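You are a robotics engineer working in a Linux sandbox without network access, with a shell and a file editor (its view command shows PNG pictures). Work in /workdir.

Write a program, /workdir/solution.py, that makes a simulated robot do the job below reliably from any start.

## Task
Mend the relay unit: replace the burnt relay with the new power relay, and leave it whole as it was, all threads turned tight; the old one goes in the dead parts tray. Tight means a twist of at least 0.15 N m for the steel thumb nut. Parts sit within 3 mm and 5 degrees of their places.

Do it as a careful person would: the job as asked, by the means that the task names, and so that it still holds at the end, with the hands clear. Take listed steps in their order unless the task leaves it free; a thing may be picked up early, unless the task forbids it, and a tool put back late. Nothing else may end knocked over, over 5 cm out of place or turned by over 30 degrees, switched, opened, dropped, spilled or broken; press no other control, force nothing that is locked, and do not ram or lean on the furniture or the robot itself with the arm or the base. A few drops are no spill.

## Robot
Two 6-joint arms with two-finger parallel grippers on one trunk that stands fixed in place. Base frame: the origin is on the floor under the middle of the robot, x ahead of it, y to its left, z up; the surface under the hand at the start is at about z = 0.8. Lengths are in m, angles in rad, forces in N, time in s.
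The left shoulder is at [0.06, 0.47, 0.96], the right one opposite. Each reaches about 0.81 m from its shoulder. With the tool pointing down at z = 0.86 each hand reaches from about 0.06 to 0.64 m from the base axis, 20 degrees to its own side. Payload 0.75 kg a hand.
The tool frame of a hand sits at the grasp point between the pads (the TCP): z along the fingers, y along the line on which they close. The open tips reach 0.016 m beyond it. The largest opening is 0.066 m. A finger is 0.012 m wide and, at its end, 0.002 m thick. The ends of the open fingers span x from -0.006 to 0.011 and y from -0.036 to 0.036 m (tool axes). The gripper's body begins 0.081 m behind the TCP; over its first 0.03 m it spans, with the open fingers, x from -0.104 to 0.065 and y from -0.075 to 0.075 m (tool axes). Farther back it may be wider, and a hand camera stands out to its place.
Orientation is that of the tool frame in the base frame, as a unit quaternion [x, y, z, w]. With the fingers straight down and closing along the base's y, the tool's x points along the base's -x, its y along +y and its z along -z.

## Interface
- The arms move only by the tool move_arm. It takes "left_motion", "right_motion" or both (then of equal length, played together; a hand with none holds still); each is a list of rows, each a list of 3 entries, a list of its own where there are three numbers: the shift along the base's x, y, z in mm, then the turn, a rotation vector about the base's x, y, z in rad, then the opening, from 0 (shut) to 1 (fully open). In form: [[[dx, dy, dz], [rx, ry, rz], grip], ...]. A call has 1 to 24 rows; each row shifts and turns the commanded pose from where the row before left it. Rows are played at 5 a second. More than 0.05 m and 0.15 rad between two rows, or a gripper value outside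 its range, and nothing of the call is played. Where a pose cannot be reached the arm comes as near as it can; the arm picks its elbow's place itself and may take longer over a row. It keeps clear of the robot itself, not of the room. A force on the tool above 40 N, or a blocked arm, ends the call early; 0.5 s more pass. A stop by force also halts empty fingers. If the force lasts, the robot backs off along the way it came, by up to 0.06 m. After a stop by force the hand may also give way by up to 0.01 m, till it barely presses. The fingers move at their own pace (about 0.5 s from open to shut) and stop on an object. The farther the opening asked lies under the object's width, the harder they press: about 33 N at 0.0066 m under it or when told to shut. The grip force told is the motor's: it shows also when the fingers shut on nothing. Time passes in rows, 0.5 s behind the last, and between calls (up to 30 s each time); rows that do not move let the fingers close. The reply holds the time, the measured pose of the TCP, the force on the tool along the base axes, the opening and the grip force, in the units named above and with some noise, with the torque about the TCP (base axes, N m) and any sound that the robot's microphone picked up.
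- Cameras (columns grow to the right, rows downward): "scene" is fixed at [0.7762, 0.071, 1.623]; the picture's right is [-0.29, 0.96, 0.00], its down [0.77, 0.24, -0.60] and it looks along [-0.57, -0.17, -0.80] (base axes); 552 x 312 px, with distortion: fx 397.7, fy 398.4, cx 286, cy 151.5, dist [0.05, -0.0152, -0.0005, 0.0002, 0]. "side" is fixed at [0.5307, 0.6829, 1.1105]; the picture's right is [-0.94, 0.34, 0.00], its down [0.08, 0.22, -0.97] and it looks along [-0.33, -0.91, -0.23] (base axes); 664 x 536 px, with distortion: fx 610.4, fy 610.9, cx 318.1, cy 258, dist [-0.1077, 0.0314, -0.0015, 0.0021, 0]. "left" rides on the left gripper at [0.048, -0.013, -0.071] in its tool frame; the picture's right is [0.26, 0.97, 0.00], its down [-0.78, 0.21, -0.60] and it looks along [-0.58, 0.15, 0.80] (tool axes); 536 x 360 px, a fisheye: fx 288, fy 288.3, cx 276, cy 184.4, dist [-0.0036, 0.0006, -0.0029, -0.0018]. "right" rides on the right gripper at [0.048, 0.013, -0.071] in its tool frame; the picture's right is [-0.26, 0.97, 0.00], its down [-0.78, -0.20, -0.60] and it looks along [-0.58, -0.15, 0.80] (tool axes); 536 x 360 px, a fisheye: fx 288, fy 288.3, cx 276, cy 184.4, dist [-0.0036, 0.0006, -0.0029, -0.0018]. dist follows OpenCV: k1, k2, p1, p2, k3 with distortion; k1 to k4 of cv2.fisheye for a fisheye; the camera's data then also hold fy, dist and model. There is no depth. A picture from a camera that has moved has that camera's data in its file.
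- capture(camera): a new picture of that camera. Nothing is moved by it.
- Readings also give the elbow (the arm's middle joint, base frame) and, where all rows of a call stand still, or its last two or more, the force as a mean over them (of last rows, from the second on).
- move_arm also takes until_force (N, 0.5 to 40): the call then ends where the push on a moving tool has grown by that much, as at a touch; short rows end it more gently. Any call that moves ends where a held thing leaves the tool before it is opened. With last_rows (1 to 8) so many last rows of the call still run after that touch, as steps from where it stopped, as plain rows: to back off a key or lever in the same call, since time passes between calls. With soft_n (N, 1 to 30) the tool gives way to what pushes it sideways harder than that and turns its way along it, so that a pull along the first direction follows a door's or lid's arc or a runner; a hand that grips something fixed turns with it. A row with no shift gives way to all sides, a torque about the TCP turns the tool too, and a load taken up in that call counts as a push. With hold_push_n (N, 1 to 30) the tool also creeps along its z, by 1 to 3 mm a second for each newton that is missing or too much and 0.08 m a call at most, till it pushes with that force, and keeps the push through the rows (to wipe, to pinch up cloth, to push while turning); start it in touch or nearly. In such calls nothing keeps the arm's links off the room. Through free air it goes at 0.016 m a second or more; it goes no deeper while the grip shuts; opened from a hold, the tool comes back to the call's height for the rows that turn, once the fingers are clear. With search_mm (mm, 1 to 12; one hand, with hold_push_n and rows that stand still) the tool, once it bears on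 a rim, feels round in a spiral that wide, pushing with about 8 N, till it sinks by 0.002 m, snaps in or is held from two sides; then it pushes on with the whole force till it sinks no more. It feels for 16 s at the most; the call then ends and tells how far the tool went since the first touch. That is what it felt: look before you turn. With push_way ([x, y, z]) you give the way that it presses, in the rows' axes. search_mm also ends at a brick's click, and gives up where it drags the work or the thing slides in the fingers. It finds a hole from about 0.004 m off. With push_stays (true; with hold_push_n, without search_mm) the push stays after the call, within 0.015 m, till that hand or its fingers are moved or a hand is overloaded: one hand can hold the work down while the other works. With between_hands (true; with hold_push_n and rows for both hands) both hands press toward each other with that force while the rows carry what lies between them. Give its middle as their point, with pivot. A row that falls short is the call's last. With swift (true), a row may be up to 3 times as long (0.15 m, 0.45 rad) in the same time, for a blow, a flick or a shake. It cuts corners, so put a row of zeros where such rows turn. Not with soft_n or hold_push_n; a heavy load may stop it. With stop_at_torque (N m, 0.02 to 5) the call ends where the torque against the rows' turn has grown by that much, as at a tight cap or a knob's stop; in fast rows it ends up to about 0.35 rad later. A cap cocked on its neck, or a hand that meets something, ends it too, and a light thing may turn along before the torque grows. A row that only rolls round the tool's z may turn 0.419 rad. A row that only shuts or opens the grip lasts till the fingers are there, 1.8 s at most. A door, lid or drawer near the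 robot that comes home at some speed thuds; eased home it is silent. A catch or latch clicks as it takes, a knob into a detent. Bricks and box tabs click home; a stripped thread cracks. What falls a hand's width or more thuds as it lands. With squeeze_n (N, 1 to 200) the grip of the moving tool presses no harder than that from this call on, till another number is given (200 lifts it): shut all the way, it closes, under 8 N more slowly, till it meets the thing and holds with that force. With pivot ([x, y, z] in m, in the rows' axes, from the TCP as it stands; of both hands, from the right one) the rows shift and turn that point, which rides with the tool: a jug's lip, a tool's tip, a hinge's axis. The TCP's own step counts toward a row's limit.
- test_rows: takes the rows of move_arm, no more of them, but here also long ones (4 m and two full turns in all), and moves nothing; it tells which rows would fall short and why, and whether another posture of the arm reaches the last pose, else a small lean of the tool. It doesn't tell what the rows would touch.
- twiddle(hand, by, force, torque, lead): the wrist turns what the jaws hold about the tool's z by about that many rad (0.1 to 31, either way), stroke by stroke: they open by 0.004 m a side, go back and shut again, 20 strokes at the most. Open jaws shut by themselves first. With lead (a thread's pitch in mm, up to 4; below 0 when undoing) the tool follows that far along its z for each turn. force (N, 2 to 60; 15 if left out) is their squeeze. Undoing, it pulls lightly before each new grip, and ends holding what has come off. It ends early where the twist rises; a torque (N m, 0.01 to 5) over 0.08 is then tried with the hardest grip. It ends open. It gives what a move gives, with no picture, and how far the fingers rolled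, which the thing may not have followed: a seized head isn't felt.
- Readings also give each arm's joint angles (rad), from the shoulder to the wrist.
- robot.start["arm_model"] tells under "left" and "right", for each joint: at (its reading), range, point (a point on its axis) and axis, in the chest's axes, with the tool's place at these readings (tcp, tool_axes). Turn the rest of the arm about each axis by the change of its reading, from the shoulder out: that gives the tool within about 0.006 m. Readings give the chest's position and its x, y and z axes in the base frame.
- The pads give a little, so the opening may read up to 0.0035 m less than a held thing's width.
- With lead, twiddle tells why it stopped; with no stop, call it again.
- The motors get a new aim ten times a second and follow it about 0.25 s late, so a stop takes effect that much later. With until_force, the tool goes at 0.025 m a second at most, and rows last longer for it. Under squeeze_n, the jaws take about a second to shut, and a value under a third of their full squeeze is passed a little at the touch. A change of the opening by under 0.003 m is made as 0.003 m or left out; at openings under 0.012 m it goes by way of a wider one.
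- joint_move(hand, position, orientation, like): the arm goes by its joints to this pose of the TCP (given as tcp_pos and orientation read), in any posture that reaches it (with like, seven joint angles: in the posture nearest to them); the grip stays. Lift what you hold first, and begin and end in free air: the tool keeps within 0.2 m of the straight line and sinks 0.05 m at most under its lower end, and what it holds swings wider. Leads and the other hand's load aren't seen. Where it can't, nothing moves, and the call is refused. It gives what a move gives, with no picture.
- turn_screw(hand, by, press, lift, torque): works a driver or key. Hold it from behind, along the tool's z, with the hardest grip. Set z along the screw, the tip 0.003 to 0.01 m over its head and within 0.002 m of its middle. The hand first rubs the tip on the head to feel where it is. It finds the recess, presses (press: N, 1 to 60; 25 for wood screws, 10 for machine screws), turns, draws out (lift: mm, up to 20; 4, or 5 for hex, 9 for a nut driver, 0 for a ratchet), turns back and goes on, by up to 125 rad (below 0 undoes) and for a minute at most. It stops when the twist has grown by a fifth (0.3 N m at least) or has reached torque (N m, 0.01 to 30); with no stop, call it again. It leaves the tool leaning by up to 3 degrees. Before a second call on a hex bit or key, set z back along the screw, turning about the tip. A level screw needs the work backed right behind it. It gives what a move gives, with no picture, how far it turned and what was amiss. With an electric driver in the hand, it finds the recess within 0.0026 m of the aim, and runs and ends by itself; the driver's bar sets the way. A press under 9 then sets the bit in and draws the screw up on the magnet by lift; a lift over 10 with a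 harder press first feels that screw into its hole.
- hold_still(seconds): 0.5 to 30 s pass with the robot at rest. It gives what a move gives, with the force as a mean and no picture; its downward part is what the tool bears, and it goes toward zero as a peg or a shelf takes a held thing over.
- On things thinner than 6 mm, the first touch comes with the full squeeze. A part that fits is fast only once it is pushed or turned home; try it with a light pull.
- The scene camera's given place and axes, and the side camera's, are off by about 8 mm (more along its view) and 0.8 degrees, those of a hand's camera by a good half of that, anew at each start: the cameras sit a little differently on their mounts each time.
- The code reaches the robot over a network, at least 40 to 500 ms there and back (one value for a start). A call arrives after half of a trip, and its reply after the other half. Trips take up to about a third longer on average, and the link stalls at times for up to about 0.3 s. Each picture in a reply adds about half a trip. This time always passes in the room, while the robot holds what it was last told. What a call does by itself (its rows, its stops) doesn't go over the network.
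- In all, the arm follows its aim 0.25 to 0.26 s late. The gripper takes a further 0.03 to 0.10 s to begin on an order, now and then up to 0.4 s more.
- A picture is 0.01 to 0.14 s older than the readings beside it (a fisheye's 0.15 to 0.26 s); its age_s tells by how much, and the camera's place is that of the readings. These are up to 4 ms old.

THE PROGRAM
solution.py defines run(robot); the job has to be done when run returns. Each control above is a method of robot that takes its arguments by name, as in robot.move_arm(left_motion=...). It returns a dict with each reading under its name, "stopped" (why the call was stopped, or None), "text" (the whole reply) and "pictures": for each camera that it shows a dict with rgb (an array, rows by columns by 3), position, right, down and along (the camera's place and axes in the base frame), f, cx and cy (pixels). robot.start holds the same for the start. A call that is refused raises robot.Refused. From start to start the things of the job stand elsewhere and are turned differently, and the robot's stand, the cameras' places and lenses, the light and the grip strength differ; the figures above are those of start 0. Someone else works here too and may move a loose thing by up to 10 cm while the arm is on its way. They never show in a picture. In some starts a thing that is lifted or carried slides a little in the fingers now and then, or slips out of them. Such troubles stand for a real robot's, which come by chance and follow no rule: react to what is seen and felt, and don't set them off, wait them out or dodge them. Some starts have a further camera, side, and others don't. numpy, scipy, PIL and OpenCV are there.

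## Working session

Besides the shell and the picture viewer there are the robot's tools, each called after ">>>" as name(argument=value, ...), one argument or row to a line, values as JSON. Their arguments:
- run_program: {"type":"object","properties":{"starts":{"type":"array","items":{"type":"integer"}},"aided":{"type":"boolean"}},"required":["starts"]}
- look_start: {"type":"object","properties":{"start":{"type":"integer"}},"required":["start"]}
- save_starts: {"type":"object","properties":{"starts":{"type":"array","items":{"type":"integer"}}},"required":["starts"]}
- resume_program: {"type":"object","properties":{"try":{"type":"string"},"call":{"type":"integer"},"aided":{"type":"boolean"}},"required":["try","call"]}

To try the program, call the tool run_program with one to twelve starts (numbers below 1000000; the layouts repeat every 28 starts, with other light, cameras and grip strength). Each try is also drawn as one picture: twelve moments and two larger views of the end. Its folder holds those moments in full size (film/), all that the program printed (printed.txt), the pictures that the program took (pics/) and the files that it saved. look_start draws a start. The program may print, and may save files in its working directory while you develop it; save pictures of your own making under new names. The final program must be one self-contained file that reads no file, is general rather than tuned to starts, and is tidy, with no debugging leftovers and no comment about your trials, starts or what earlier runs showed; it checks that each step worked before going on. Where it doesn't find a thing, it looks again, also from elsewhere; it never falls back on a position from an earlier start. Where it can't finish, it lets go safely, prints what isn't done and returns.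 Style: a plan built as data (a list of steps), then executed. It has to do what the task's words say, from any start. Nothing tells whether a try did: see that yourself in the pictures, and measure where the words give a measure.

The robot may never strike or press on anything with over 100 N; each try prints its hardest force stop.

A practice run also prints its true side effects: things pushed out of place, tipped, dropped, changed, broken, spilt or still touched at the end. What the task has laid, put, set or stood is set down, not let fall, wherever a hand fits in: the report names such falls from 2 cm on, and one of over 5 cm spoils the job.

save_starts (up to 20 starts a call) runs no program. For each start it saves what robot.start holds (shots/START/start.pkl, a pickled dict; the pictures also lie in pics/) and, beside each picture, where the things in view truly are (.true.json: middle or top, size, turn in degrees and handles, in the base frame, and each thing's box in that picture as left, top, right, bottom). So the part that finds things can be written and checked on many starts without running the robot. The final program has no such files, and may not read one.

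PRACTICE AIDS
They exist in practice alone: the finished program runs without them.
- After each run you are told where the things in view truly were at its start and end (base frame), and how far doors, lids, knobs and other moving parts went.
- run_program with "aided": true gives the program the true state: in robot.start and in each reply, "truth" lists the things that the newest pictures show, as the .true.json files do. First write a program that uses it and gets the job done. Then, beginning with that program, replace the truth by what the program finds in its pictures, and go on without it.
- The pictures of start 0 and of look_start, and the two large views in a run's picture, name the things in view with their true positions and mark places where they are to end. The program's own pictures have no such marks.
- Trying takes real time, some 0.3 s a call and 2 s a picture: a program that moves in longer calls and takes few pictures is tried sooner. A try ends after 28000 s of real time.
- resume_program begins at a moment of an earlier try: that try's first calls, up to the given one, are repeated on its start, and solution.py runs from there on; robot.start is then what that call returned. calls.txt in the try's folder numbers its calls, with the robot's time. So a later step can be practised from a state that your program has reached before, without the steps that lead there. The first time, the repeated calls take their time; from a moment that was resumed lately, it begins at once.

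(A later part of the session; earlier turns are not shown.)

```bash
cd /workdir; cat > lay.py <<'E'
import json,pickle,glob,numpy as np
for s in range(28):
    things={}
    for c in ['scene','right','left','side']:
        try: t=json.load(open(f'shots/{s}/pics/000_{c}.true.json'))
        except: continue
        for x in t['things']:
            if 'centre' in x and 'size' in x:
                things[(x['name'],tuple(x['centre']))]=x
    d=pickle.load(open(f'shots/{s}/start.pkl','rb'))
    print('==',s,list(d['pictures']),'L',d['left_tcp_pos'],'R',d['right_tcp_pos'],'chest',d['chest position'],d['chest axes'][0], 'scene',d['pictures']['scene']['position'],d['pictures']['scene']['rgb'].shape,d['pictures']['left']['rgb'].shape,d['pictures']['left']['f'])
    for (n,c),x in things.items():
        if any(k in n for k in ['relay','unit','nut','tray','screw']):
            print('   ',n,x['centre'],x['size'],x['yaw'],x['tilt'],x['foot_top_z'])
E
python3 lay.py
```

```text
== 0 ['scene', 'right', 'left', 'side'] L [0.2754, 0.0879, 1.0683] R [0.3149, -0.16, 1.0496] chest [-0.0, 0.0001, 0.9603] [1.0, -0.0002, 0.0] scene [0.7762 0.071  1.623 ] (312, 552, 3) (360, 536, 3) 288.0
    relay unit [0.378, -0.079, 0.849] [0.18, 0.12, 0.098] -116.0 0 [0.8, 0.898]
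    unit cover [0.378, -0.079, 0.864] [0.18, 0.12, 0.081] -116.0 0 [0.824, 0.905]
    power relay [0.435, -0.355, 0.817] [0.028, 0.024, 0.045] 99.0 90 [0.8, 0.835]
    steel thumb nut [0.42, -0.021, 0.892] [0.024, 0.024, 0.015] -116.0 0 [0.885, 0.9]
    steel thumb nut [0.358, -0.147, 0.892] [0.024, 0.024, 0.015] -116.0 0 [0.885, 0.9]
    dead parts tray [0.424, 0.144, 0.812] [0.13, 0.1, 0.024] -100.0 0 [0.8, 0.824]
    relay holder [0.46, -0.3, 0.814] [0.08, 0.08, 0.028] -90.0 0 [0.8, 0.828]
== 1 ['scene', 'right', 'left', 'side'] L [0.3451, 0.0736, 1.0257] R [0.3437, -0.2386, 1.0905] chest [0.0003, 0.0001, 0.9601] [1.0, 0.0, 0.0] scene [ 0.8994 -0.4099  1.3815] (312, 552, 3) (360, 536, 3) 288.0
    relay unit [0.416, -0.08, 0.849] [0.18, 0.12, 0.098] -72.0 0 [0.8, 0.898]
    unit cover [0.416, -0.08, 0.864] [0.18, 0.12, 0.081] -72.0 0 [0.824, 0.905]
    power relay [0.477, -0.278, 0.822] [0.028, 0.024, 0.045] 36.0 90 [0.81, 0.834]
    steel thumb nut [0.405, -0.01, 0.892] [0.024, 0.024, 0.015] -72.0 0 [0.885, 0.9]
    steel thumb nut [0.449, -0.143, 0.892] [0.024, 0.024, 0.015] -72.0 0 [0.885, 0.9]
    dead parts tray [0.474, 0.116, 0.812] [0.13, 0.1, 0.024] -84.0 0 [0.8, 0.824]
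    relay holder [0.528, -0.267, 0.814] [0.08, 0.08, 0.028] -118.0 0 [0.8, 0.828]
    clear relay [0.698, -0.058, 0.812] [0.026, 0.04, 0.021] -83.0 0 [0.802, 0.823]
== 2 ['scene', 'right', 'left', 'side'] L [0.3403, 0.0945, 1.0265] R [0.2918, -0.2003, 1.1026] chest [0.0002, -0.0, 0.9601] [1.0, 0.0, 0.0] scene [ 0.747 -0.454  1.549] (312, 552, 3) (360, 536, 3) 288.0
    relay unit [0.401, -0.111, 0.849] [0.18, 0.12, 0.098] -87.0 0 [0.8, 0.898]
    unit cover [0.401, -0.111, 0.864] [0.18, 0.12, 0.081] -87.0 0 [0.824, 0.905]
    power relay [0.412, -0.357, 0.814] [0.028, 0.024, 0.045] -66.0 90 [0.8, 0.828]
    steel thumb nut [0.409, -0.041, 0.892] [0.024, 0.024, 0.015] -87.0 0 [0.885, 0.9]
    steel thumb nut [0.416, -0.181, 0.892] [0.024, 0.024, 0.015] -87.0 0 [0.885, 0.9]
    dead parts tray [0.431, 0.167, 0.812] [0.13, 0.1, 0.024] -86.0 0 [0.8, 0.824]
    relay holder [0.43, -0.279, 0.814] [0.08, 0.08, 0.028] -76.0 0 [0.8, 0.828]
    clear relay [0.598, -0.058, 0.812] [0.026, 0.04, 0.021] -83.0 0 [0.802, 0.823]
== 3 ['scene', 'right', 'left', 'side'] L [0.3396, 0.0984, 1.0268] R [0.3182, -0.1533, 1.0275] chest [-0.0001, 0.0, 0.96] [1.0, 0.0, 0.0] scene [ 0.5186 -0.7882  1.7831] (312, 552, 3) (360, 536, 3) 288.0
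    relay unit [0.342, -0.055, 0.849] [0.18, 0.12, 0.098] -109.0 0 [0.8, 0.898]
    unit cover [0.342, -0.055, 0.864] [0.18, 0.12, 0.081] -109.0 0 [0.824, 0.905]
    power relay [0.433, -0.269, 0.833] [0.028, 0.024, 0.045] -98.0 0 [0.811, 0.856]
    steel thumb nut [0.376, 0.007, 0.892] [0.024, 0.024, 0.015] -109.0 0 [0.885, 0.9]
    steel thumb nut [0.33, -0.125, 0.892] [0.024, 0.024, 0.015] -109.0 0 [0.885, 0.9]
    dead parts tray [0.408, 0.168, 0.812] [0.13, 0.1, 0.024] -118.0 0 [0.8, 0.824]
    relay holder [0.431, -0.269, 0.814] [0.08, 0.08, 0.028] -98.0 0 [0.8, 0.828]
== 4 ['scene', 'right', 'left', 'side'] L [0.3522, 0.0242, 1.0254] R [0.3357, -0.2489, 1.0288] chest [-0.0001, -0.0, 0.9599] [1.0, -0.0002, 0.0] scene [ 0.984  -0.6459  1.7385] (312, 552, 3) (360, 536, 3) 288.0
    relay unit [0.49, -0.139, 0.849] [0.18, 0.12, 0.098] -70.0 0 [0.8, 0.898]
    unit cover [0.49, -0.139, 0.864] [0.18, 0.12, 0.081] -70.0 0 [0.824, 0.905]
    power relay [0.461, -0.309, 0.822] [0.028, 0.024, 0.045] 107.0 90 [0.81, 0.834]
    steel thumb nut [0.478, -0.069, 0.892] [0.024, 0.024, 0.015] -70.0 0 [0.885, 0.9]
    steel thumb nut [0.525, -0.201, 0.892] [0.024, 0.024, 0.015] -70.0 0 [0.885, 0.9]
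    relay holder [0.476, -0.334, 0.814] [0.08, 0.08, 0.028] -73.0 0 [0.8, 0.828]
    dead parts tray [0.524, 0.102, 0.812] [0.13, 0.1, 0.024] -115.0 0 [0.8, 0.824]
== 5 ['scene', 'right', 'left', 'side'] L [0.3134, 0.1651, 1.0517] R [0.267, -0.1122, 1.0971] chest [0.0002, -0.0001, 0.9599] [1.0, 0.0, 0.0] scene [-0.0954 -0.3941  1.5448] (312, 552, 3) (360, 536, 3) 288.0
    relay unit [0.288, -0.027, 0.849] [0.18, 0.12, 0.098] -91.0 0 [0.8, 0.898]
    unit cover [0.288, -0.027, 0.864] [0.18, 0.12, 0.081] -91.0 0 [0.824, 0.905]
    power relay [0.415, -0.142, 0.818] [0.028, 0.024, 0.045] 48.0 79 [0.798, 0.838]
    steel thumb nut [0.301, 0.043, 0.892] [0.024, 0.024, 0.015] -91.0 0 [0.885, 0.9]
    steel thumb nut [0.299, -0.097, 0.892] [0.024, 0.024, 0.015] -91.0 0 [0.885, 0.9]
    dead parts tray [0.375, 0.235, 0.812] [0.13, 0.1, 0.024] -46.0 0 [0.8, 0.824]
    relay holder [0.4, -0.194, 0.814] [0.08, 0.08, 0.028] -96.0 0 [0.8, 0.828]
    clear relay [0.598, 0.092, 0.812] [0.026, 0.04, 0.021] -83.0 0 [0.802, 0.823]
== 6 ['scene', 'right', 'left', 'side'] L [0.2889, 0.0136, 1.0779] R [0.2895, -0.204, 1.1213] chest [-0.0001, 0.0001, 0.9599] [1.0, 0.0, 0.0] scene [ 0.7911 -0.4842  1.5626] (312, 552, 3) (360, 536, 3) 288.0
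    relay unit [0.456, -0.169, 0.849] [0.18, 0.12, 0.098] -75.0 0 [0.8, 0.898]
    unit cover [0.456, -0.169, 0.864] [0.18, 0.12, 0.081] -75.0 0 [0.824, 0.905]
    power relay [0.555, -0.331, 0.822] [0.028, 0.024, 0.045] -124.0 90 [0.81, 0.834]
    steel thumb nut [0.45, -0.098, 0.892] [0.024, 0.024, 0.015] -75.0 0 [0.885, 0.9]
    steel thumb nut [0.485, -0.234, 0.892] [0.024, 0.024, 0.015] -75.0 0 [0.885, 0.9]
    dead parts tray [0.521, 0.106, 0.812] [0.13, 0.1, 0.024] -120.0 0 [0.8, 0.824]
    relay holder [0.542, -0.363, 0.814] [0.08, 0.08, 0.028] -92.0 0 [0.8, 0.828]
== 7 ['scene', 'right', 'left', 'side'] L [0.3414, 0.0912, 1.026] R [0.4013, -0.2742, 1.0645] chest [0.0001, -0.0002, 0.96] [1.0, 0.0, 0.0] scene [ 0.8265 -0.2069  1.4801] (312, 552, 3) (360, 536, 3) 288.0
    relay unit [0.349, -0.061, 0.849] [0.18, 0.12, 0.098] -48.0 0 [0.8, 0.898]
    unit cover [0.349, -0.061, 0.864] [0.18, 0.12, 0.081] -48.0 0 [0.824, 0.905]
    power relay [0.38, -0.2, 0.822] [0.028, 0.024, 0.045] -100.0 117 [0.8, 0.844]
    steel thumb nut [0.311, -0.001, 0.892] [0.024, 0.024, 0.015] -48.0 0 [0.885, 0.9]
    steel thumb nut [0.405, -0.106, 0.892] [0.024, 0.024, 0.015] -48.0 0 [0.885, 0.9]
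    dead parts tray [0.414, 0.18, 0.812] [0.13, 0.1, 0.024] -94.0 0 [0.8, 0.824]
    relay holder [0.411, -0.247, 0.814] [0.08, 0.08, 0.028] -108.0 0 [0.8, 0.828]
== 8 ['scene', 'right', 'left', 'side'] L [0.3416, 0.0908, 1.0263] R [0.3019, -0.1849, 1.1064] chest [-0.0002, 0.0, 0.96] [1.0, -0.0002, 0.0] scene [0.7203 0.1585 1.5766] (312, 552, 3) (360, 536, 3) 288.0
    relay unit [0.412, -0.09, 0.849] [0.18, 0.12, 0.098] -106.0 0 [0.8, 0.898]
    unit cover [0.412, -0.09, 0.864] [0.18, 0.12, 0.081] -106.0 0 [0.824, 0.905]
    power relay [0.386, -0.263, 0.822] [0.028, 0.024, 0.045] 139.0 90 [0.81, 0.834]
    steel thumb nut [0.442, -0.026, 0.892] [0.024, 0.024, 0.015] -106.0 0 [0.885, 0.9]
    steel thumb nut [0.404, -0.161, 0.892] [0.024, 0.024, 0.015] -106.0 0 [0.885, 0.9]
    dead parts tray [0.353, 0.137, 0.812] [0.13, 0.1, 0.024] -86.0 0 [0.8, 0.824]
    relay holder [0.415, -0.279, 0.814] [0.08, 0.08, 0.028] -117.0 0 [0.8, 0.828]
    clear relay [0.598, -0.008, 0.812] [0.026, 0.04, 0.021] -83.0 0 [0.802, 0.823]
== 9 ['scene', 'right', 'left', 'side'] L [0.298, 0.4705, 1.035] R [0.2969, -0.2959, 1.1257] chest [0.0002, 0.0001, 0.9602] [1.0, -0.0002, 0.0] scene [ 0.7421 -0.2704  1.6885] (312, 552, 3) (360, 536, 3) 288.0
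    relay unit [0.338, -0.196, 0.849] [0.18, 0.12, 0.098] -81.0 0 [0.8, 0.898]
    unit cover [0.338, -0.196, 0.864] [0.18, 0.12, 0.081] -81.0 0 [0.824, 0.905]
    power relay [0.373, -0.364, 0.833] [0.028, 0.024, 0.045] -106.0 0 [0.811, 0.856]
    steel thumb nut [0.339, -0.125, 0.892] [0.024, 0.024, 0.015] -81.0 0 [0.885, 0.9]
    steel thumb nut [0.361, -0.263, 0.892] [0.024, 0.024, 0.015] -81.0 0 [0.885, 0.9]
    relay holder [0.371, -0.363, 0.814] [0.08, 0.08, 0.028] -106.0 0 [0.8, 0.828]
    chip tray [0.55, 0.51, 0.805] [0.104, 0.09, 0.01] -90.0 0 [0.8, 0.81]
== 10 ['scene', 'right', 'left', 'side'] L [0.3329, 0.1183, 1.0264] R [0.3327, -0.1171, 1.0477] chest [-0.0, 0.0, 0.9599] [1.0, -0.0002, 0.0] scene [ 0.7621 -0.3312  1.5118] (312, 552, 3) (360, 536, 3) 288.0
    relay unit [0.435, -0.028, 0.849] [0.18, 0.12, 0.098] -70.0 0 [0.8, 0.898]
    unit cover [0.435, -0.028, 0.864] [0.18, 0.12, 0.081] -70.0 0 [0.824, 0.905]
    power relay [0.396, -0.226, 0.814] [0.028, 0.024, 0.045] 178.0 90 [0.8, 0.828]
    steel thumb nut [0.422, 0.042, 0.892] [0.024, 0.024, 0.015] -70.0 0 [0.885, 0.9]
    steel thumb nut [0.471, -0.09, 0.892] [0.024, 0.024, 0.015] -70.0 0 [0.885, 0.9]
    dead parts tray [0.416, 0.193, 0.812] [0.13, 0.1, 0.024] -94.0 0 [0.8, 0.824]
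    relay holder [0.468, -0.243, 0.814] [0.08, 0.08, 0.028] -76.0 0 [0.8, 0.828]
== 11 ['scene', 'right', 'left', 'side'] L [0.366, 0.2017, 1.0275] R [0.3402, -0.0906, 1.0261] chest [-0.0004, 0.0001, 0.9599] [1.0, 0.0, 0.0] scene [ 0.745  -0.5546  1.8512] (312, 552, 3) (360, 536, 3) 288.0
    relay unit [0.395, -0.003, 0.849] [0.18, 0.12, 0.098] -89.0 0 [0.8, 0.898]
    unit cover [0.395, -0.003, 0.864] [0.18, 0.12, 0.081] -89.0 0 [0.824, 0.905]
    power relay [0.459, -0.193, 0.819] [0.028, 0.024, 0.045] 75.0 62 [0.796, 0.842]
    steel thumb nut [0.405, 0.068, 0.892] [0.024, 0.024, 0.015] -89.0 0 [0.885, 0.9]
    steel thumb nut [0.408, -0.072, 0.892] [0.024, 0.024, 0.015] -89.0 0 [0.885, 0.9]
    dead parts tray [0.428, 0.239, 0.812] [0.13, 0.1, 0.024] 39.0 0 [0.8, 0.824]
    relay holder [0.508, -0.156, 0.814] [0.08, 0.08, 0.028] -90.0 0 [0.8, 0.828]
    clear relay [0.648, 0.092, 0.812] [0.026, 0.04, 0.021] -83.0 0 [0.802, 0.823]
== 12 ['scene', 'right', 'left', 'side'] L [0.3347, 0.1132, 1.0267] R [0.307, -0.1764, 1.1215] chest [-0.0001, -0.0001, 0.96] [1.0, -0.0002, 0.0] scene [ 0.4854 -0.5246  1.5717] (312, 552, 3) (360, 536, 3) 288.0
    relay unit [0.369, -0.062, 0.849] [0.18, 0.12, 0.098] -105.0 0 [0.8, 0.898]
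    unit cover [0.369, -0.062, 0.864] [0.18, 0.12, 0.081] -105.0 0 [0.824, 0.905]
    power relay [0.44, -0.277, 0.817] [0.028, 0.024, 0.045] 72.0 70 [0.797, 0.836]
    steel thumb nut [0.399, 0.002, 0.892] [0.024, 0.024, 0.015] -105.0 0 [0.885, 0.9]
    steel thumb nut [0.363, -0.133, 0.892] [0.024, 0.024, 0.015] -105.0 0 [0.885, 0.9]
    dead parts tray [0.482, 0.159, 0.812] [0.13, 0.1, 0.024] -99.0 0 [0.8, 0.824]
    relay holder [0.495, -0.295, 0.814] [0.08, 0.08, 0.028] -98.0 0 [0.8, 0.828]
    clear relay [0.648, -0.058, 0.812] [0.026, 0.04, 0.021] -83.0 0 [0.802, 0.823]
== 13 ['scene', 'right', 'left', 'side'] L [0.35, 0.048, 1.0253] R [0.2883, -0.2056, 1.1117] chest [0.0001, -0.0, 0.9601] [1.0, -0.0002, 0.0] scene [ 0.7094 -0.2132  1.6126] (312, 552, 3) (360, 536, 3) 288.0
    relay unit [0.368, -0.097, 0.849] [0.18, 0.12, 0.098] -79.0 0 [0.8, 0.898]
    unit cover [0.368, -0.097, 0.864] [0.18, 0.12, 0.081] -79.0 0 [0.824, 0.905]
    power relay [0.423, -0.264, 0.822] [0.028, 0.024, 0.045] -18.0 90 [0.81, 0.834]
    steel thumb nut [0.366, -0.026, 0.892] [0.024, 0.024, 0.015] -79.0 0 [0.885, 0.9]
    steel thumb nut [0.393, -0.163, 0.892] [0.024, 0.024, 0.015] -79.0 0 [0.885, 0.9]
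    dead parts tray [0.434, 0.14, 0.812] [0.13, 0.1, 0.024] -79.0 0 [0.8, 0.824]
    relay holder [0.391, -0.29, 0.814] [0.08, 0.08, 0.028] -122.0 0 [0.8, 0.828]
    clear relay [0.598, -0.058, 0.812] [0.026, 0.04, 0.021] -83.0 0 [0.802, 0.823]
== 14 ['scene', 'right', 'left', 'side'] L [0.3487, 0.0534, 1.025] R [0.3584, -0.2144, 1.0277] chest [0.0, 0.0, 0.9601] [1.0, 0.0, 0.0] scene [ 0.717  -0.2709  1.5756] (312, 552, 3) (360, 536, 3) 288.0
    relay unit [0.394, -0.08, 0.849] [0.18, 0.12, 0.098] -69.0 0 [0.8, 0.898]
    unit cover [0.394, -0.08, 0.864] [0.18, 0.12, 0.081] -69.0 0 [0.824, 0.905]
    power relay [0.371, -0.285, 0.833] [0.028, 0.024, 0.045] -95.0 0 [0.811, 0.856]
    steel thumb nut [0.38, -0.01, 0.892] [0.024, 0.024, 0.015] -69.0 0 [0.885, 0.9]
    steel thumb nut [0.43, -0.141, 0.892] [0.024, 0.024, 0.015] -69.0 0 [0.885, 0.9]
    relay holder [0.369, -0.285, 0.814] [0.08, 0.08, 0.028] -95.0 0 [0.8, 0.828]
    dead parts tray [0.376, 0.145, 0.812] [0.13, 0.1, 0.024] -127.0 0 [0.8, 0.824]
== 15 ['scene', 'right', 'left', 'side'] L [0.2826, 0.0629, 1.0467] R [0.3177, -0.2728, 1.1392] chest [-0.0002, -0.0001, 0.96] [1.0, -0.0002, 0.0] scene [-0.1574 -0.2768  1.5979] (312, 552, 3) (360, 536, 3) 288.0
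    relay unit [0.322, -0.112, 0.849] [0.18, 0.12, 0.098] -100.0 0 [0.8, 0.898]
    unit cover [0.322, -0.112, 0.864] [0.18, 0.12, 0.081] -100.0 0 [0.824, 0.905]
    power relay [0.36, -0.317, 0.833] [0.028, 0.024, 0.045] -83.0 0 [0.811, 0.856]
    steel thumb nut [0.346, -0.046, 0.892] [0.024, 0.024, 0.015] -100.0 0 [0.885, 0.9]
    steel thumb nut [0.321, -0.183, 0.892] [0.024, 0.024, 0.015] -100.0 0 [0.885, 0.9]
    dead parts tray [0.37, 0.101, 0.812] [0.13, 0.1, 0.024] -103.0 0 [0.8, 0.824]
    relay holder [0.358, -0.318, 0.814] [0.08, 0.08, 0.028] -83.0 0 [0.8, 0.828]
    clear relay [0.598, -0.108, 0.812] [0.026, 0.04, 0.021] -83.0 0 [0.802, 0.823]
== 16 ['scene', 'right', 'left', 'side'] L [0.2858, 0.0458, 1.0598] R [0.2944, -0.1965, 1.1316] chest [-0.0, 0.0001, 0.9598] [1.0, -0.0002, 0.0] scene [ 0.7276 -0.0088  1.5804] (312, 552, 3) (360, 536, 3) 288.0
    relay unit [0.323, -0.084, 0.849] [0.18, 0.12, 0.098] -117.0 0 [0.8, 0.898]
    unit cover [0.323, -0.084, 0.864] [0.18, 0.12, 0.081] -117.0 0 [0.824, 0.905]
    power relay [0.39, -0.262, 0.833] [0.028, 0.024, 0.045] -99.0 0 [0.811, 0.856]
    steel thumb nut [0.366, -0.028, 0.892] [0.024, 0.024, 0.015] -117.0 0 [0.885, 0.9]
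    steel thumb nut [0.302, -0.152, 0.892] [0.024, 0.024, 0.015] -117.0 0 [0.885, 0.9]
    dead parts tray [0.4, 0.149, 0.812] [0.13, 0.1, 0.024] -166.0 0 [0.8, 0.824]
    relay holder [0.388, -0.262, 0.814] [0.08, 0.08, 0.028] -99.0 0 [0.8, 0.828]
    clear relay [0.598, -0.008, 0.812] [0.026, 0.04, 0.021] -83.0 0 [0.802, 0.823]
== 17 ['scene', 'right', 'left', 'side'] L [0.3153, 0.1605, 1.0901] R [0.2735, -0.0924, 1.0717] chest [0.0001, 0.0002, 0.9602] [1.0, -0.0002, 0.0] scene [ 0.8474 -0.2971  1.547 ] (312, 552, 3) (360, 536, 3) 288.0
    relay unit [0.428, -0.031, 0.849] [0.18, 0.12, 0.098] -57.0 0 [0.8, 0.898]
    unit cover [0.428, -0.031, 0.864] [0.18, 0.12, 0.081] -57.0 0 [0.824, 0.905]
    power relay [0.491, -0.249, 0.82] [0.028, 0.024, 0.045] -45.0 103 [0.8, 0.841]
    steel thumb nut [0.4, 0.034, 0.892] [0.024, 0.024, 0.015] -57.0 0 [0.885, 0.9]
    steel thumb nut [0.476, -0.083, 0.892] [0.024, 0.024, 0.015] -57.0 0 [0.885, 0.9]
    dead parts tray [0.411, 0.266, 0.812] [0.13, 0.1, 0.024] -79.0 0 [0.8, 0.824]
    relay holder [0.496, -0.202, 0.814] [0.08, 0.08, 0.028] -87.0 0 [0.8, 0.828]
    clear relay [0.648, 0.042, 0.812] [0.026, 0.04, 0.021] -83.0 0 [0.802, 0.823]
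== 18 ['scene', 'right', 'left', 'side'] L [0.2896, 0.0082, 1.0699] R [0.3448, -0.3274, 1.0733] chest [0.0002, 0.0001, 0.9601] [1.0, -0.0002, 0.0] scene [ 0.8717 -0.4101  1.4172] (312, 552, 3) (360, 536, 3) 288.0
    relay unit [0.35, -0.126, 0.849] [0.18, 0.12, 0.098] -67.0 0 [0.8, 0.898]
    unit cover [0.35, -0.126, 0.864] [0.18, 0.12, 0.081] -67.0 0 [0.824, 0.905]
    power relay [0.393, -0.386, 0.816] [0.028, 0.024, 0.045] -143.0 68 [0.797, 0.836]
    steel thumb nut [0.334, -0.057, 0.892] [0.024, 0.024, 0.015] -67.0 0 [0.885, 0.9]
    steel thumb nut [0.388, -0.186, 0.892] [0.024, 0.024, 0.015] -67.0 0 [0.885, 0.9]
    relay holder [0.373, -0.332, 0.814] [0.08, 0.08, 0.028] -55.0 0 [0.8, 0.828]
    dead parts tray [0.393, 0.063, 0.812] [0.13, 0.1, 0.024] -93.0 0 [0.8, 0.824]
== 19 ['scene', 'right', 'left', 'side'] L [0.3441, 0.0788, 1.0259] R [0.357, -0.216, 1.028] chest [-0.0, -0.0, 0.96] [1.0, -0.0002, 0.0] scene [0.7992 0.1793 1.6054] (312, 552, 3) (360, 536, 3) 288.0
    relay unit [0.456, -0.109, 0.849] [0.18, 0.12, 0.098] -123.0 0 [0.8, 0.898]
    unit cover [0.456, -0.109, 0.864] [0.18, 0.12, 0.081] -123.0 0 [0.824, 0.905]
    power relay [0.478, -0.334, 0.82] [0.028, 0.024, 0.045] -108.0 115 [0.8, 0.841]
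    steel thumb nut [0.504, -0.057, 0.892] [0.024, 0.024, 0.015] -123.0 0 [0.885, 0.9]
    steel thumb nut [0.427, -0.174, 0.892] [0.024, 0.024, 0.015] -123.0 0 [0.885, 0.9]
    dead parts tray [0.499, 0.154, 0.812] [0.13, 0.1, 0.024] -96.0 0 [0.8, 0.824]
    relay holder [0.53, -0.337, 0.814] [0.08, 0.08, 0.028] -115.0 0 [0.8, 0.828]
== 20 ['scene', 'right', 'left', 'side'] L [0.3393, 0.0969, 1.0259] R [0.3088, -0.1719, 1.1183] chest [-0.0001, 0.0001, 0.9598] [1.0, -0.0002, 0.0] scene [0.7783 0.0036 1.6085] (312, 552, 3) (360, 536, 3) 288.0
    relay unit [0.377, -0.08, 0.849] [0.18, 0.12, 0.098] -117.0 0 [0.8, 0.898]
    unit cover [0.377, -0.08, 0.864] [0.18, 0.12, 0.081] -117.0 0 [0.824, 0.905]
    power relay [0.442, -0.296, 0.822] [0.028, 0.024, 0.045] -106.0 90 [0.81, 0.834]
    steel thumb nut [0.42, -0.024, 0.892] [0.024, 0.024, 0.015] -117.0 0 [0.885, 0.9]
    steel thumb nut [0.356, -0.148, 0.892] [0.024, 0.024, 0.015] -117.0 0 [0.885, 0.9]
    dead parts tray [0.416, 0.135, 0.812] [0.13, 0.1, 0.024] -76.0 0 [0.8, 0.824]
    relay holder [0.444, -0.263, 0.814] [0.08, 0.08, 0.028] -70.0 0 [0.8, 0.828]
    clear relay [0.598, -0.058, 0.812] [0.026, 0.04, 0.021] -83.0 0 [0.802, 0.823]
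== 21 ['scene', 'right', 'left', 'side'] L [0.3438, 0.0821, 1.0258] R [0.358, -0.2148, 1.0276] chest [-0.0002, 0.0, 0.9599] [1.0, 0.0, 0.0] scene [ 0.7693 -0.7187  1.8153] (312, 552, 3) (360, 536, 3) 288.0
    relay unit [0.438, -0.073, 0.849] [0.18, 0.12, 0.098] -102.0 0 [0.8, 0.898]
    unit cover [0.438, -0.073, 0.864] [0.18, 0.12, 0.081] -102.0 0 [0.824, 0.905]
    power relay [0.46, -0.309, 0.815] [0.028, 0.024, 0.045] 18.0 99 [0.8, 0.831]
    steel thumb nut [0.464, -0.007, 0.892] [0.024, 0.024, 0.015] -102.0 0 [0.885, 0.9]
    steel thumb nut [0.435, -0.144, 0.892] [0.024, 0.024, 0.015] -102.0 0 [0.885, 0.9]
    relay holder [0.408, -0.26, 0.814] [0.08, 0.08, 0.028] -75.0 0 [0.8, 0.828]
    dead parts tray [0.45, 0.164, 0.812] [0.13, 0.1, 0.024] -69.0 0 [0.8, 0.824]
== 22 ['scene', 'right', 'left', 'side'] L [0.3312, 0.1236, 1.027] R [0.3708, -0.1912, 1.0278] chest [0.0002, -0.0002, 0.96] [1.0, -0.0002, 0.0] scene [ 0.8114 -0.4124  1.519 ] (312, 552, 3) (360, 536, 3) 288.0
    relay unit [0.447, -0.069, 0.849] [0.18, 0.12, 0.098] -76.0 0 [0.8, 0.898]
    unit cover [0.447, -0.069, 0.864] [0.18, 0.12, 0.081] -76.0 0 [0.824, 0.905]
    power relay [0.485, -0.31, 0.822] [0.028, 0.024, 0.045] 98.0 90 [0.81, 0.834]
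    steel thumb nut [0.442, 0.002, 0.892] [0.024, 0.024, 0.015] -76.0 0 [0.885, 0.9]
    steel thumb nut [0.475, -0.134, 0.892] [0.024, 0.024, 0.015] -76.0 0 [0.885, 0.9]
    dead parts tray [0.46, 0.137, 0.812] [0.13, 0.1, 0.024] -79.0 0 [0.8, 0.824]
    relay holder [0.504, -0.344, 0.814] [0.08, 0.08, 0.028] -123.0 0 [0.8, 0.828]
== 23 ['scene', 'right', 'left', 'side'] L [0.2855, 0.047, 1.0733] R [0.304, -0.1811, 1.0802] chest [-0.0001, -0.0003, 0.9601] [1.0, 0.0, 0.0] scene [0.3725 0.4915 1.6091] (312, 552, 3) (360, 536, 3) 288.0
    relay unit [0.319, -0.086, 0.849] [0.18, 0.12, 0.098] -80.0 0 [0.8, 0.898]
    unit cover [0.319, -0.086, 0.864] [0.18, 0.12, 0.081] -80.0 0 [0.824, 0.905]
    power relay [0.383, -0.287, 0.816] [0.028, 0.024, 0.045] 83.0 69 [0.797, 0.836]
    steel thumb nut [0.319, -0.015, 0.892] [0.024, 0.024, 0.015] -80.0 0 [0.885, 0.9]
    steel thumb nut [0.343, -0.152, 0.892] [0.024, 0.024, 0.015] -80.0 0 [0.885, 0.9]
    relay holder [0.441, -0.26, 0.814] [0.08, 0.08, 0.028] -90.0 0 [0.8, 0.828]
    dead parts tray [0.355, 0.205, 0.812] [0.13, 0.1, 0.024] -82.0 0 [0.8, 0.824]
== 24 ['scene', 'right', 'left', 'side'] L [0.3291, 0.1298, 1.027] R [0.3204, -0.1487, 1.0274] chest [-0.0001, -0.0001, 0.96] [1.0, -0.0002, 0.0] scene [0.6372 0.4597 1.4408] (312, 552, 3) (360, 536, 3) 288.0
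    relay unit [0.344, -0.065, 0.849] [0.18, 0.12, 0.098] -116.0 0 [0.8, 0.898]
    unit cover [0.344, -0.065, 0.864] [0.18, 0.12, 0.081] -116.0 0 [0.824, 0.905]
    power relay [0.425, -0.235, 0.822] [0.028, 0.024, 0.045] 101.0 90 [0.81, 0.834]
    steel thumb nut [0.385, -0.007, 0.892] [0.024, 0.024, 0.015] -116.0 0 [0.885, 0.9]
    steel thumb nut [0.325, -0.133, 0.892] [0.024, 0.024, 0.015] -116.0 0 [0.885, 0.9]
    dead parts tray [0.364, 0.13, 0.812] [0.13, 0.1, 0.024] -10.0 0 [0.8, 0.824]
    relay holder [0.437, -0.273, 0.814] [0.08, 0.08, 0.028] -82.0 0 [0.8, 0.828]
== 25 ['scene', 'right', 'left', 'side'] L [0.3258, 0.139, 1.0279] R [0.2988, -0.1899, 1.1212] chest [-0.0, 0.0001, 0.9602] [1.0, -0.0002, 0.0] scene [ 0.854  -0.4084  1.5305] (312, 552, 3) (360, 536, 3) 288.0
    relay unit [0.463, -0.056, 0.849] [0.18, 0.12, 0.098] -61.0 0 [0.8, 0.898]
    unit cover [0.463, -0.056, 0.864] [0.18, 0.12, 0.081] -61.0 0 [0.824, 0.905]
    power relay [0.526, -0.293, 0.822] [0.028, 0.024, 0.045] 52.0 90 [0.81, 0.834]
    steel thumb nut [0.439, 0.011, 0.892] [0.024, 0.024, 0.015] -61.0 0 [0.885, 0.9]
    steel thumb nut [0.507, -0.112, 0.892] [0.024, 0.024, 0.015] -61.0 0 [0.885, 0.9]
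    dead parts tray [0.54, 0.215, 0.812] [0.13, 0.1, 0.024] -97.0 0 [0.8, 0.824]
    relay holder [0.538, -0.253, 0.814] [0.08, 0.08, 0.028] -63.0 0 [0.8, 0.828]
== 26 ['scene', 'right', 'left', 'side'] L [0.3476, 0.0586, 1.0256] R [0.3028, -0.2891, 1.1298] chest [0.0002, -0.0, 0.9598] [1.0, -0.0002, 0.0] scene [0.87   0.796  2.0384] (312, 552, 3) (360, 536, 3) 288.0
    relay unit [0.391, -0.128, 0.849] [0.18, 0.12, 0.098] -83.0 0 [0.8, 0.898]
    unit cover [0.391, -0.128, 0.864] [0.18, 0.12, 0.081] -83.0 0 [0.824, 0.905]
    power relay [0.381, -0.313, 0.822] [0.028, 0.024, 0.045] 121.0 90 [0.81, 0.834]
    steel thumb nut [0.395, -0.057, 0.892] [0.024, 0.024, 0.015] -83.0 0 [0.885, 0.9]
    steel thumb nut [0.411, -0.196, 0.892] [0.024, 0.024, 0.015] -83.0 0 [0.885, 0.9]
    dead parts tray [0.434, 0.061, 0.812] [0.13, 0.1, 0.024] 86.0 0 [0.8, 0.824]
    relay holder [0.415, -0.336, 0.814] [0.08, 0.08, 0.028] -79.0 0 [0.8, 0.828]
    clear relay [0.598, -0.058, 0.812] [0.026, 0.04, 0.021] -83.0 0 [0.802, 0.823]
== 27 ['scene', 'right', 'left', 'side'] L [0.3245, 0.1411, 1.0569] R [0.3304, -0.1235, 1.0269] chest [-0.0001, 0.0, 0.9599] [1.0, 0.0, 0.0] scene [ 0.6442 -0.3112  1.5447] (312, 552, 3) (360, 536, 3) 288.0
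    relay unit [0.405, 0.0, 0.849] [0.18, 0.12, 0.098] -108.0 0 [0.8, 0.898]
    unit cover [0.405, 0.0, 0.864] [0.18, 0.12, 0.081] -108.0 0 [0.824, 0.905]
    power relay [0.38, -0.169, 0.814] [0.028, 0.024, 0.045] -89.0 90 [0.8, 0.828]
    steel thumb nut [0.439, 0.063, 0.892] [0.024, 0.024, 0.015] -108.0 0 [0.885, 0.9]
    steel thumb nut [0.394, -0.07, 0.892] [0.024, 0.024, 0.015] -108.0 0 [0.885, 0.9]
    relay holder [0.398, -0.235, 0.814] [0.08, 0.08, 0.028] -95.0 0 [0.8, 0.828]
    dead parts tray [0.406, 0.22, 0.812] [0.13, 0.1, 0.024] -117.0 0 [0.8, 0.824]
```

```bash
cd /workdir; cat > mont.py <<'E'
import pickle,numpy as np,cv2,json,sys
from PIL import Image
def crop(s,cam,names,pad=10,sc=6):
    d=pickle.load(open(f'shots/{s}/start.pkl','rb'))
    t=json.load(open(f'shots/{s}/pics/000_{cam}.true.json'))
    bs=[x['box'] for x in t['things'] if x['name'] in names and 'box' in x]
    if not bs: return np.zeros((300,300,3),np.uint8)
    b=np.array(bs); l,tp,r,bt=b[:,0].min(),b[:,1].min(),b[:,2].max(),b[:,3].max()
    im=d['pictures'][cam]['rgb']
    cx,cy=(l+r)/2,(tp+bt)/2; h=max(r-l,bt-tp)/2+pad
    M=np.array([[150/h,0,150-cx*150/h],[0,150/h,150-cy*150/h]])
    o=cv2.warpAffine(im,M,(300,300),flags=cv2.INTER_CUBIC)
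    cv2.putText(o,f'{s} {cam}',(3,15),0,0.5,(255,255,0),1)
    return o
cam=sys.argv[1]; names=sys.argv[2].split(',')
ims=[crop(s,cam,names) for s in range(28)]
rows=[np.hstack(ims[i:i+7]) for i in range(0,28,7)]
Image.fromarray(np.vstack(rows)).save(sys.argv[3])
E
mkdir -p v; python3 mont.py scene "power relay,relay holder" v/m1.png; python3 mont.py right "power relay,relay holder" v/m2.png;  python3 mont.py scene "relay unit,unit cover" v/m3.png
```

```text
(no output)
```

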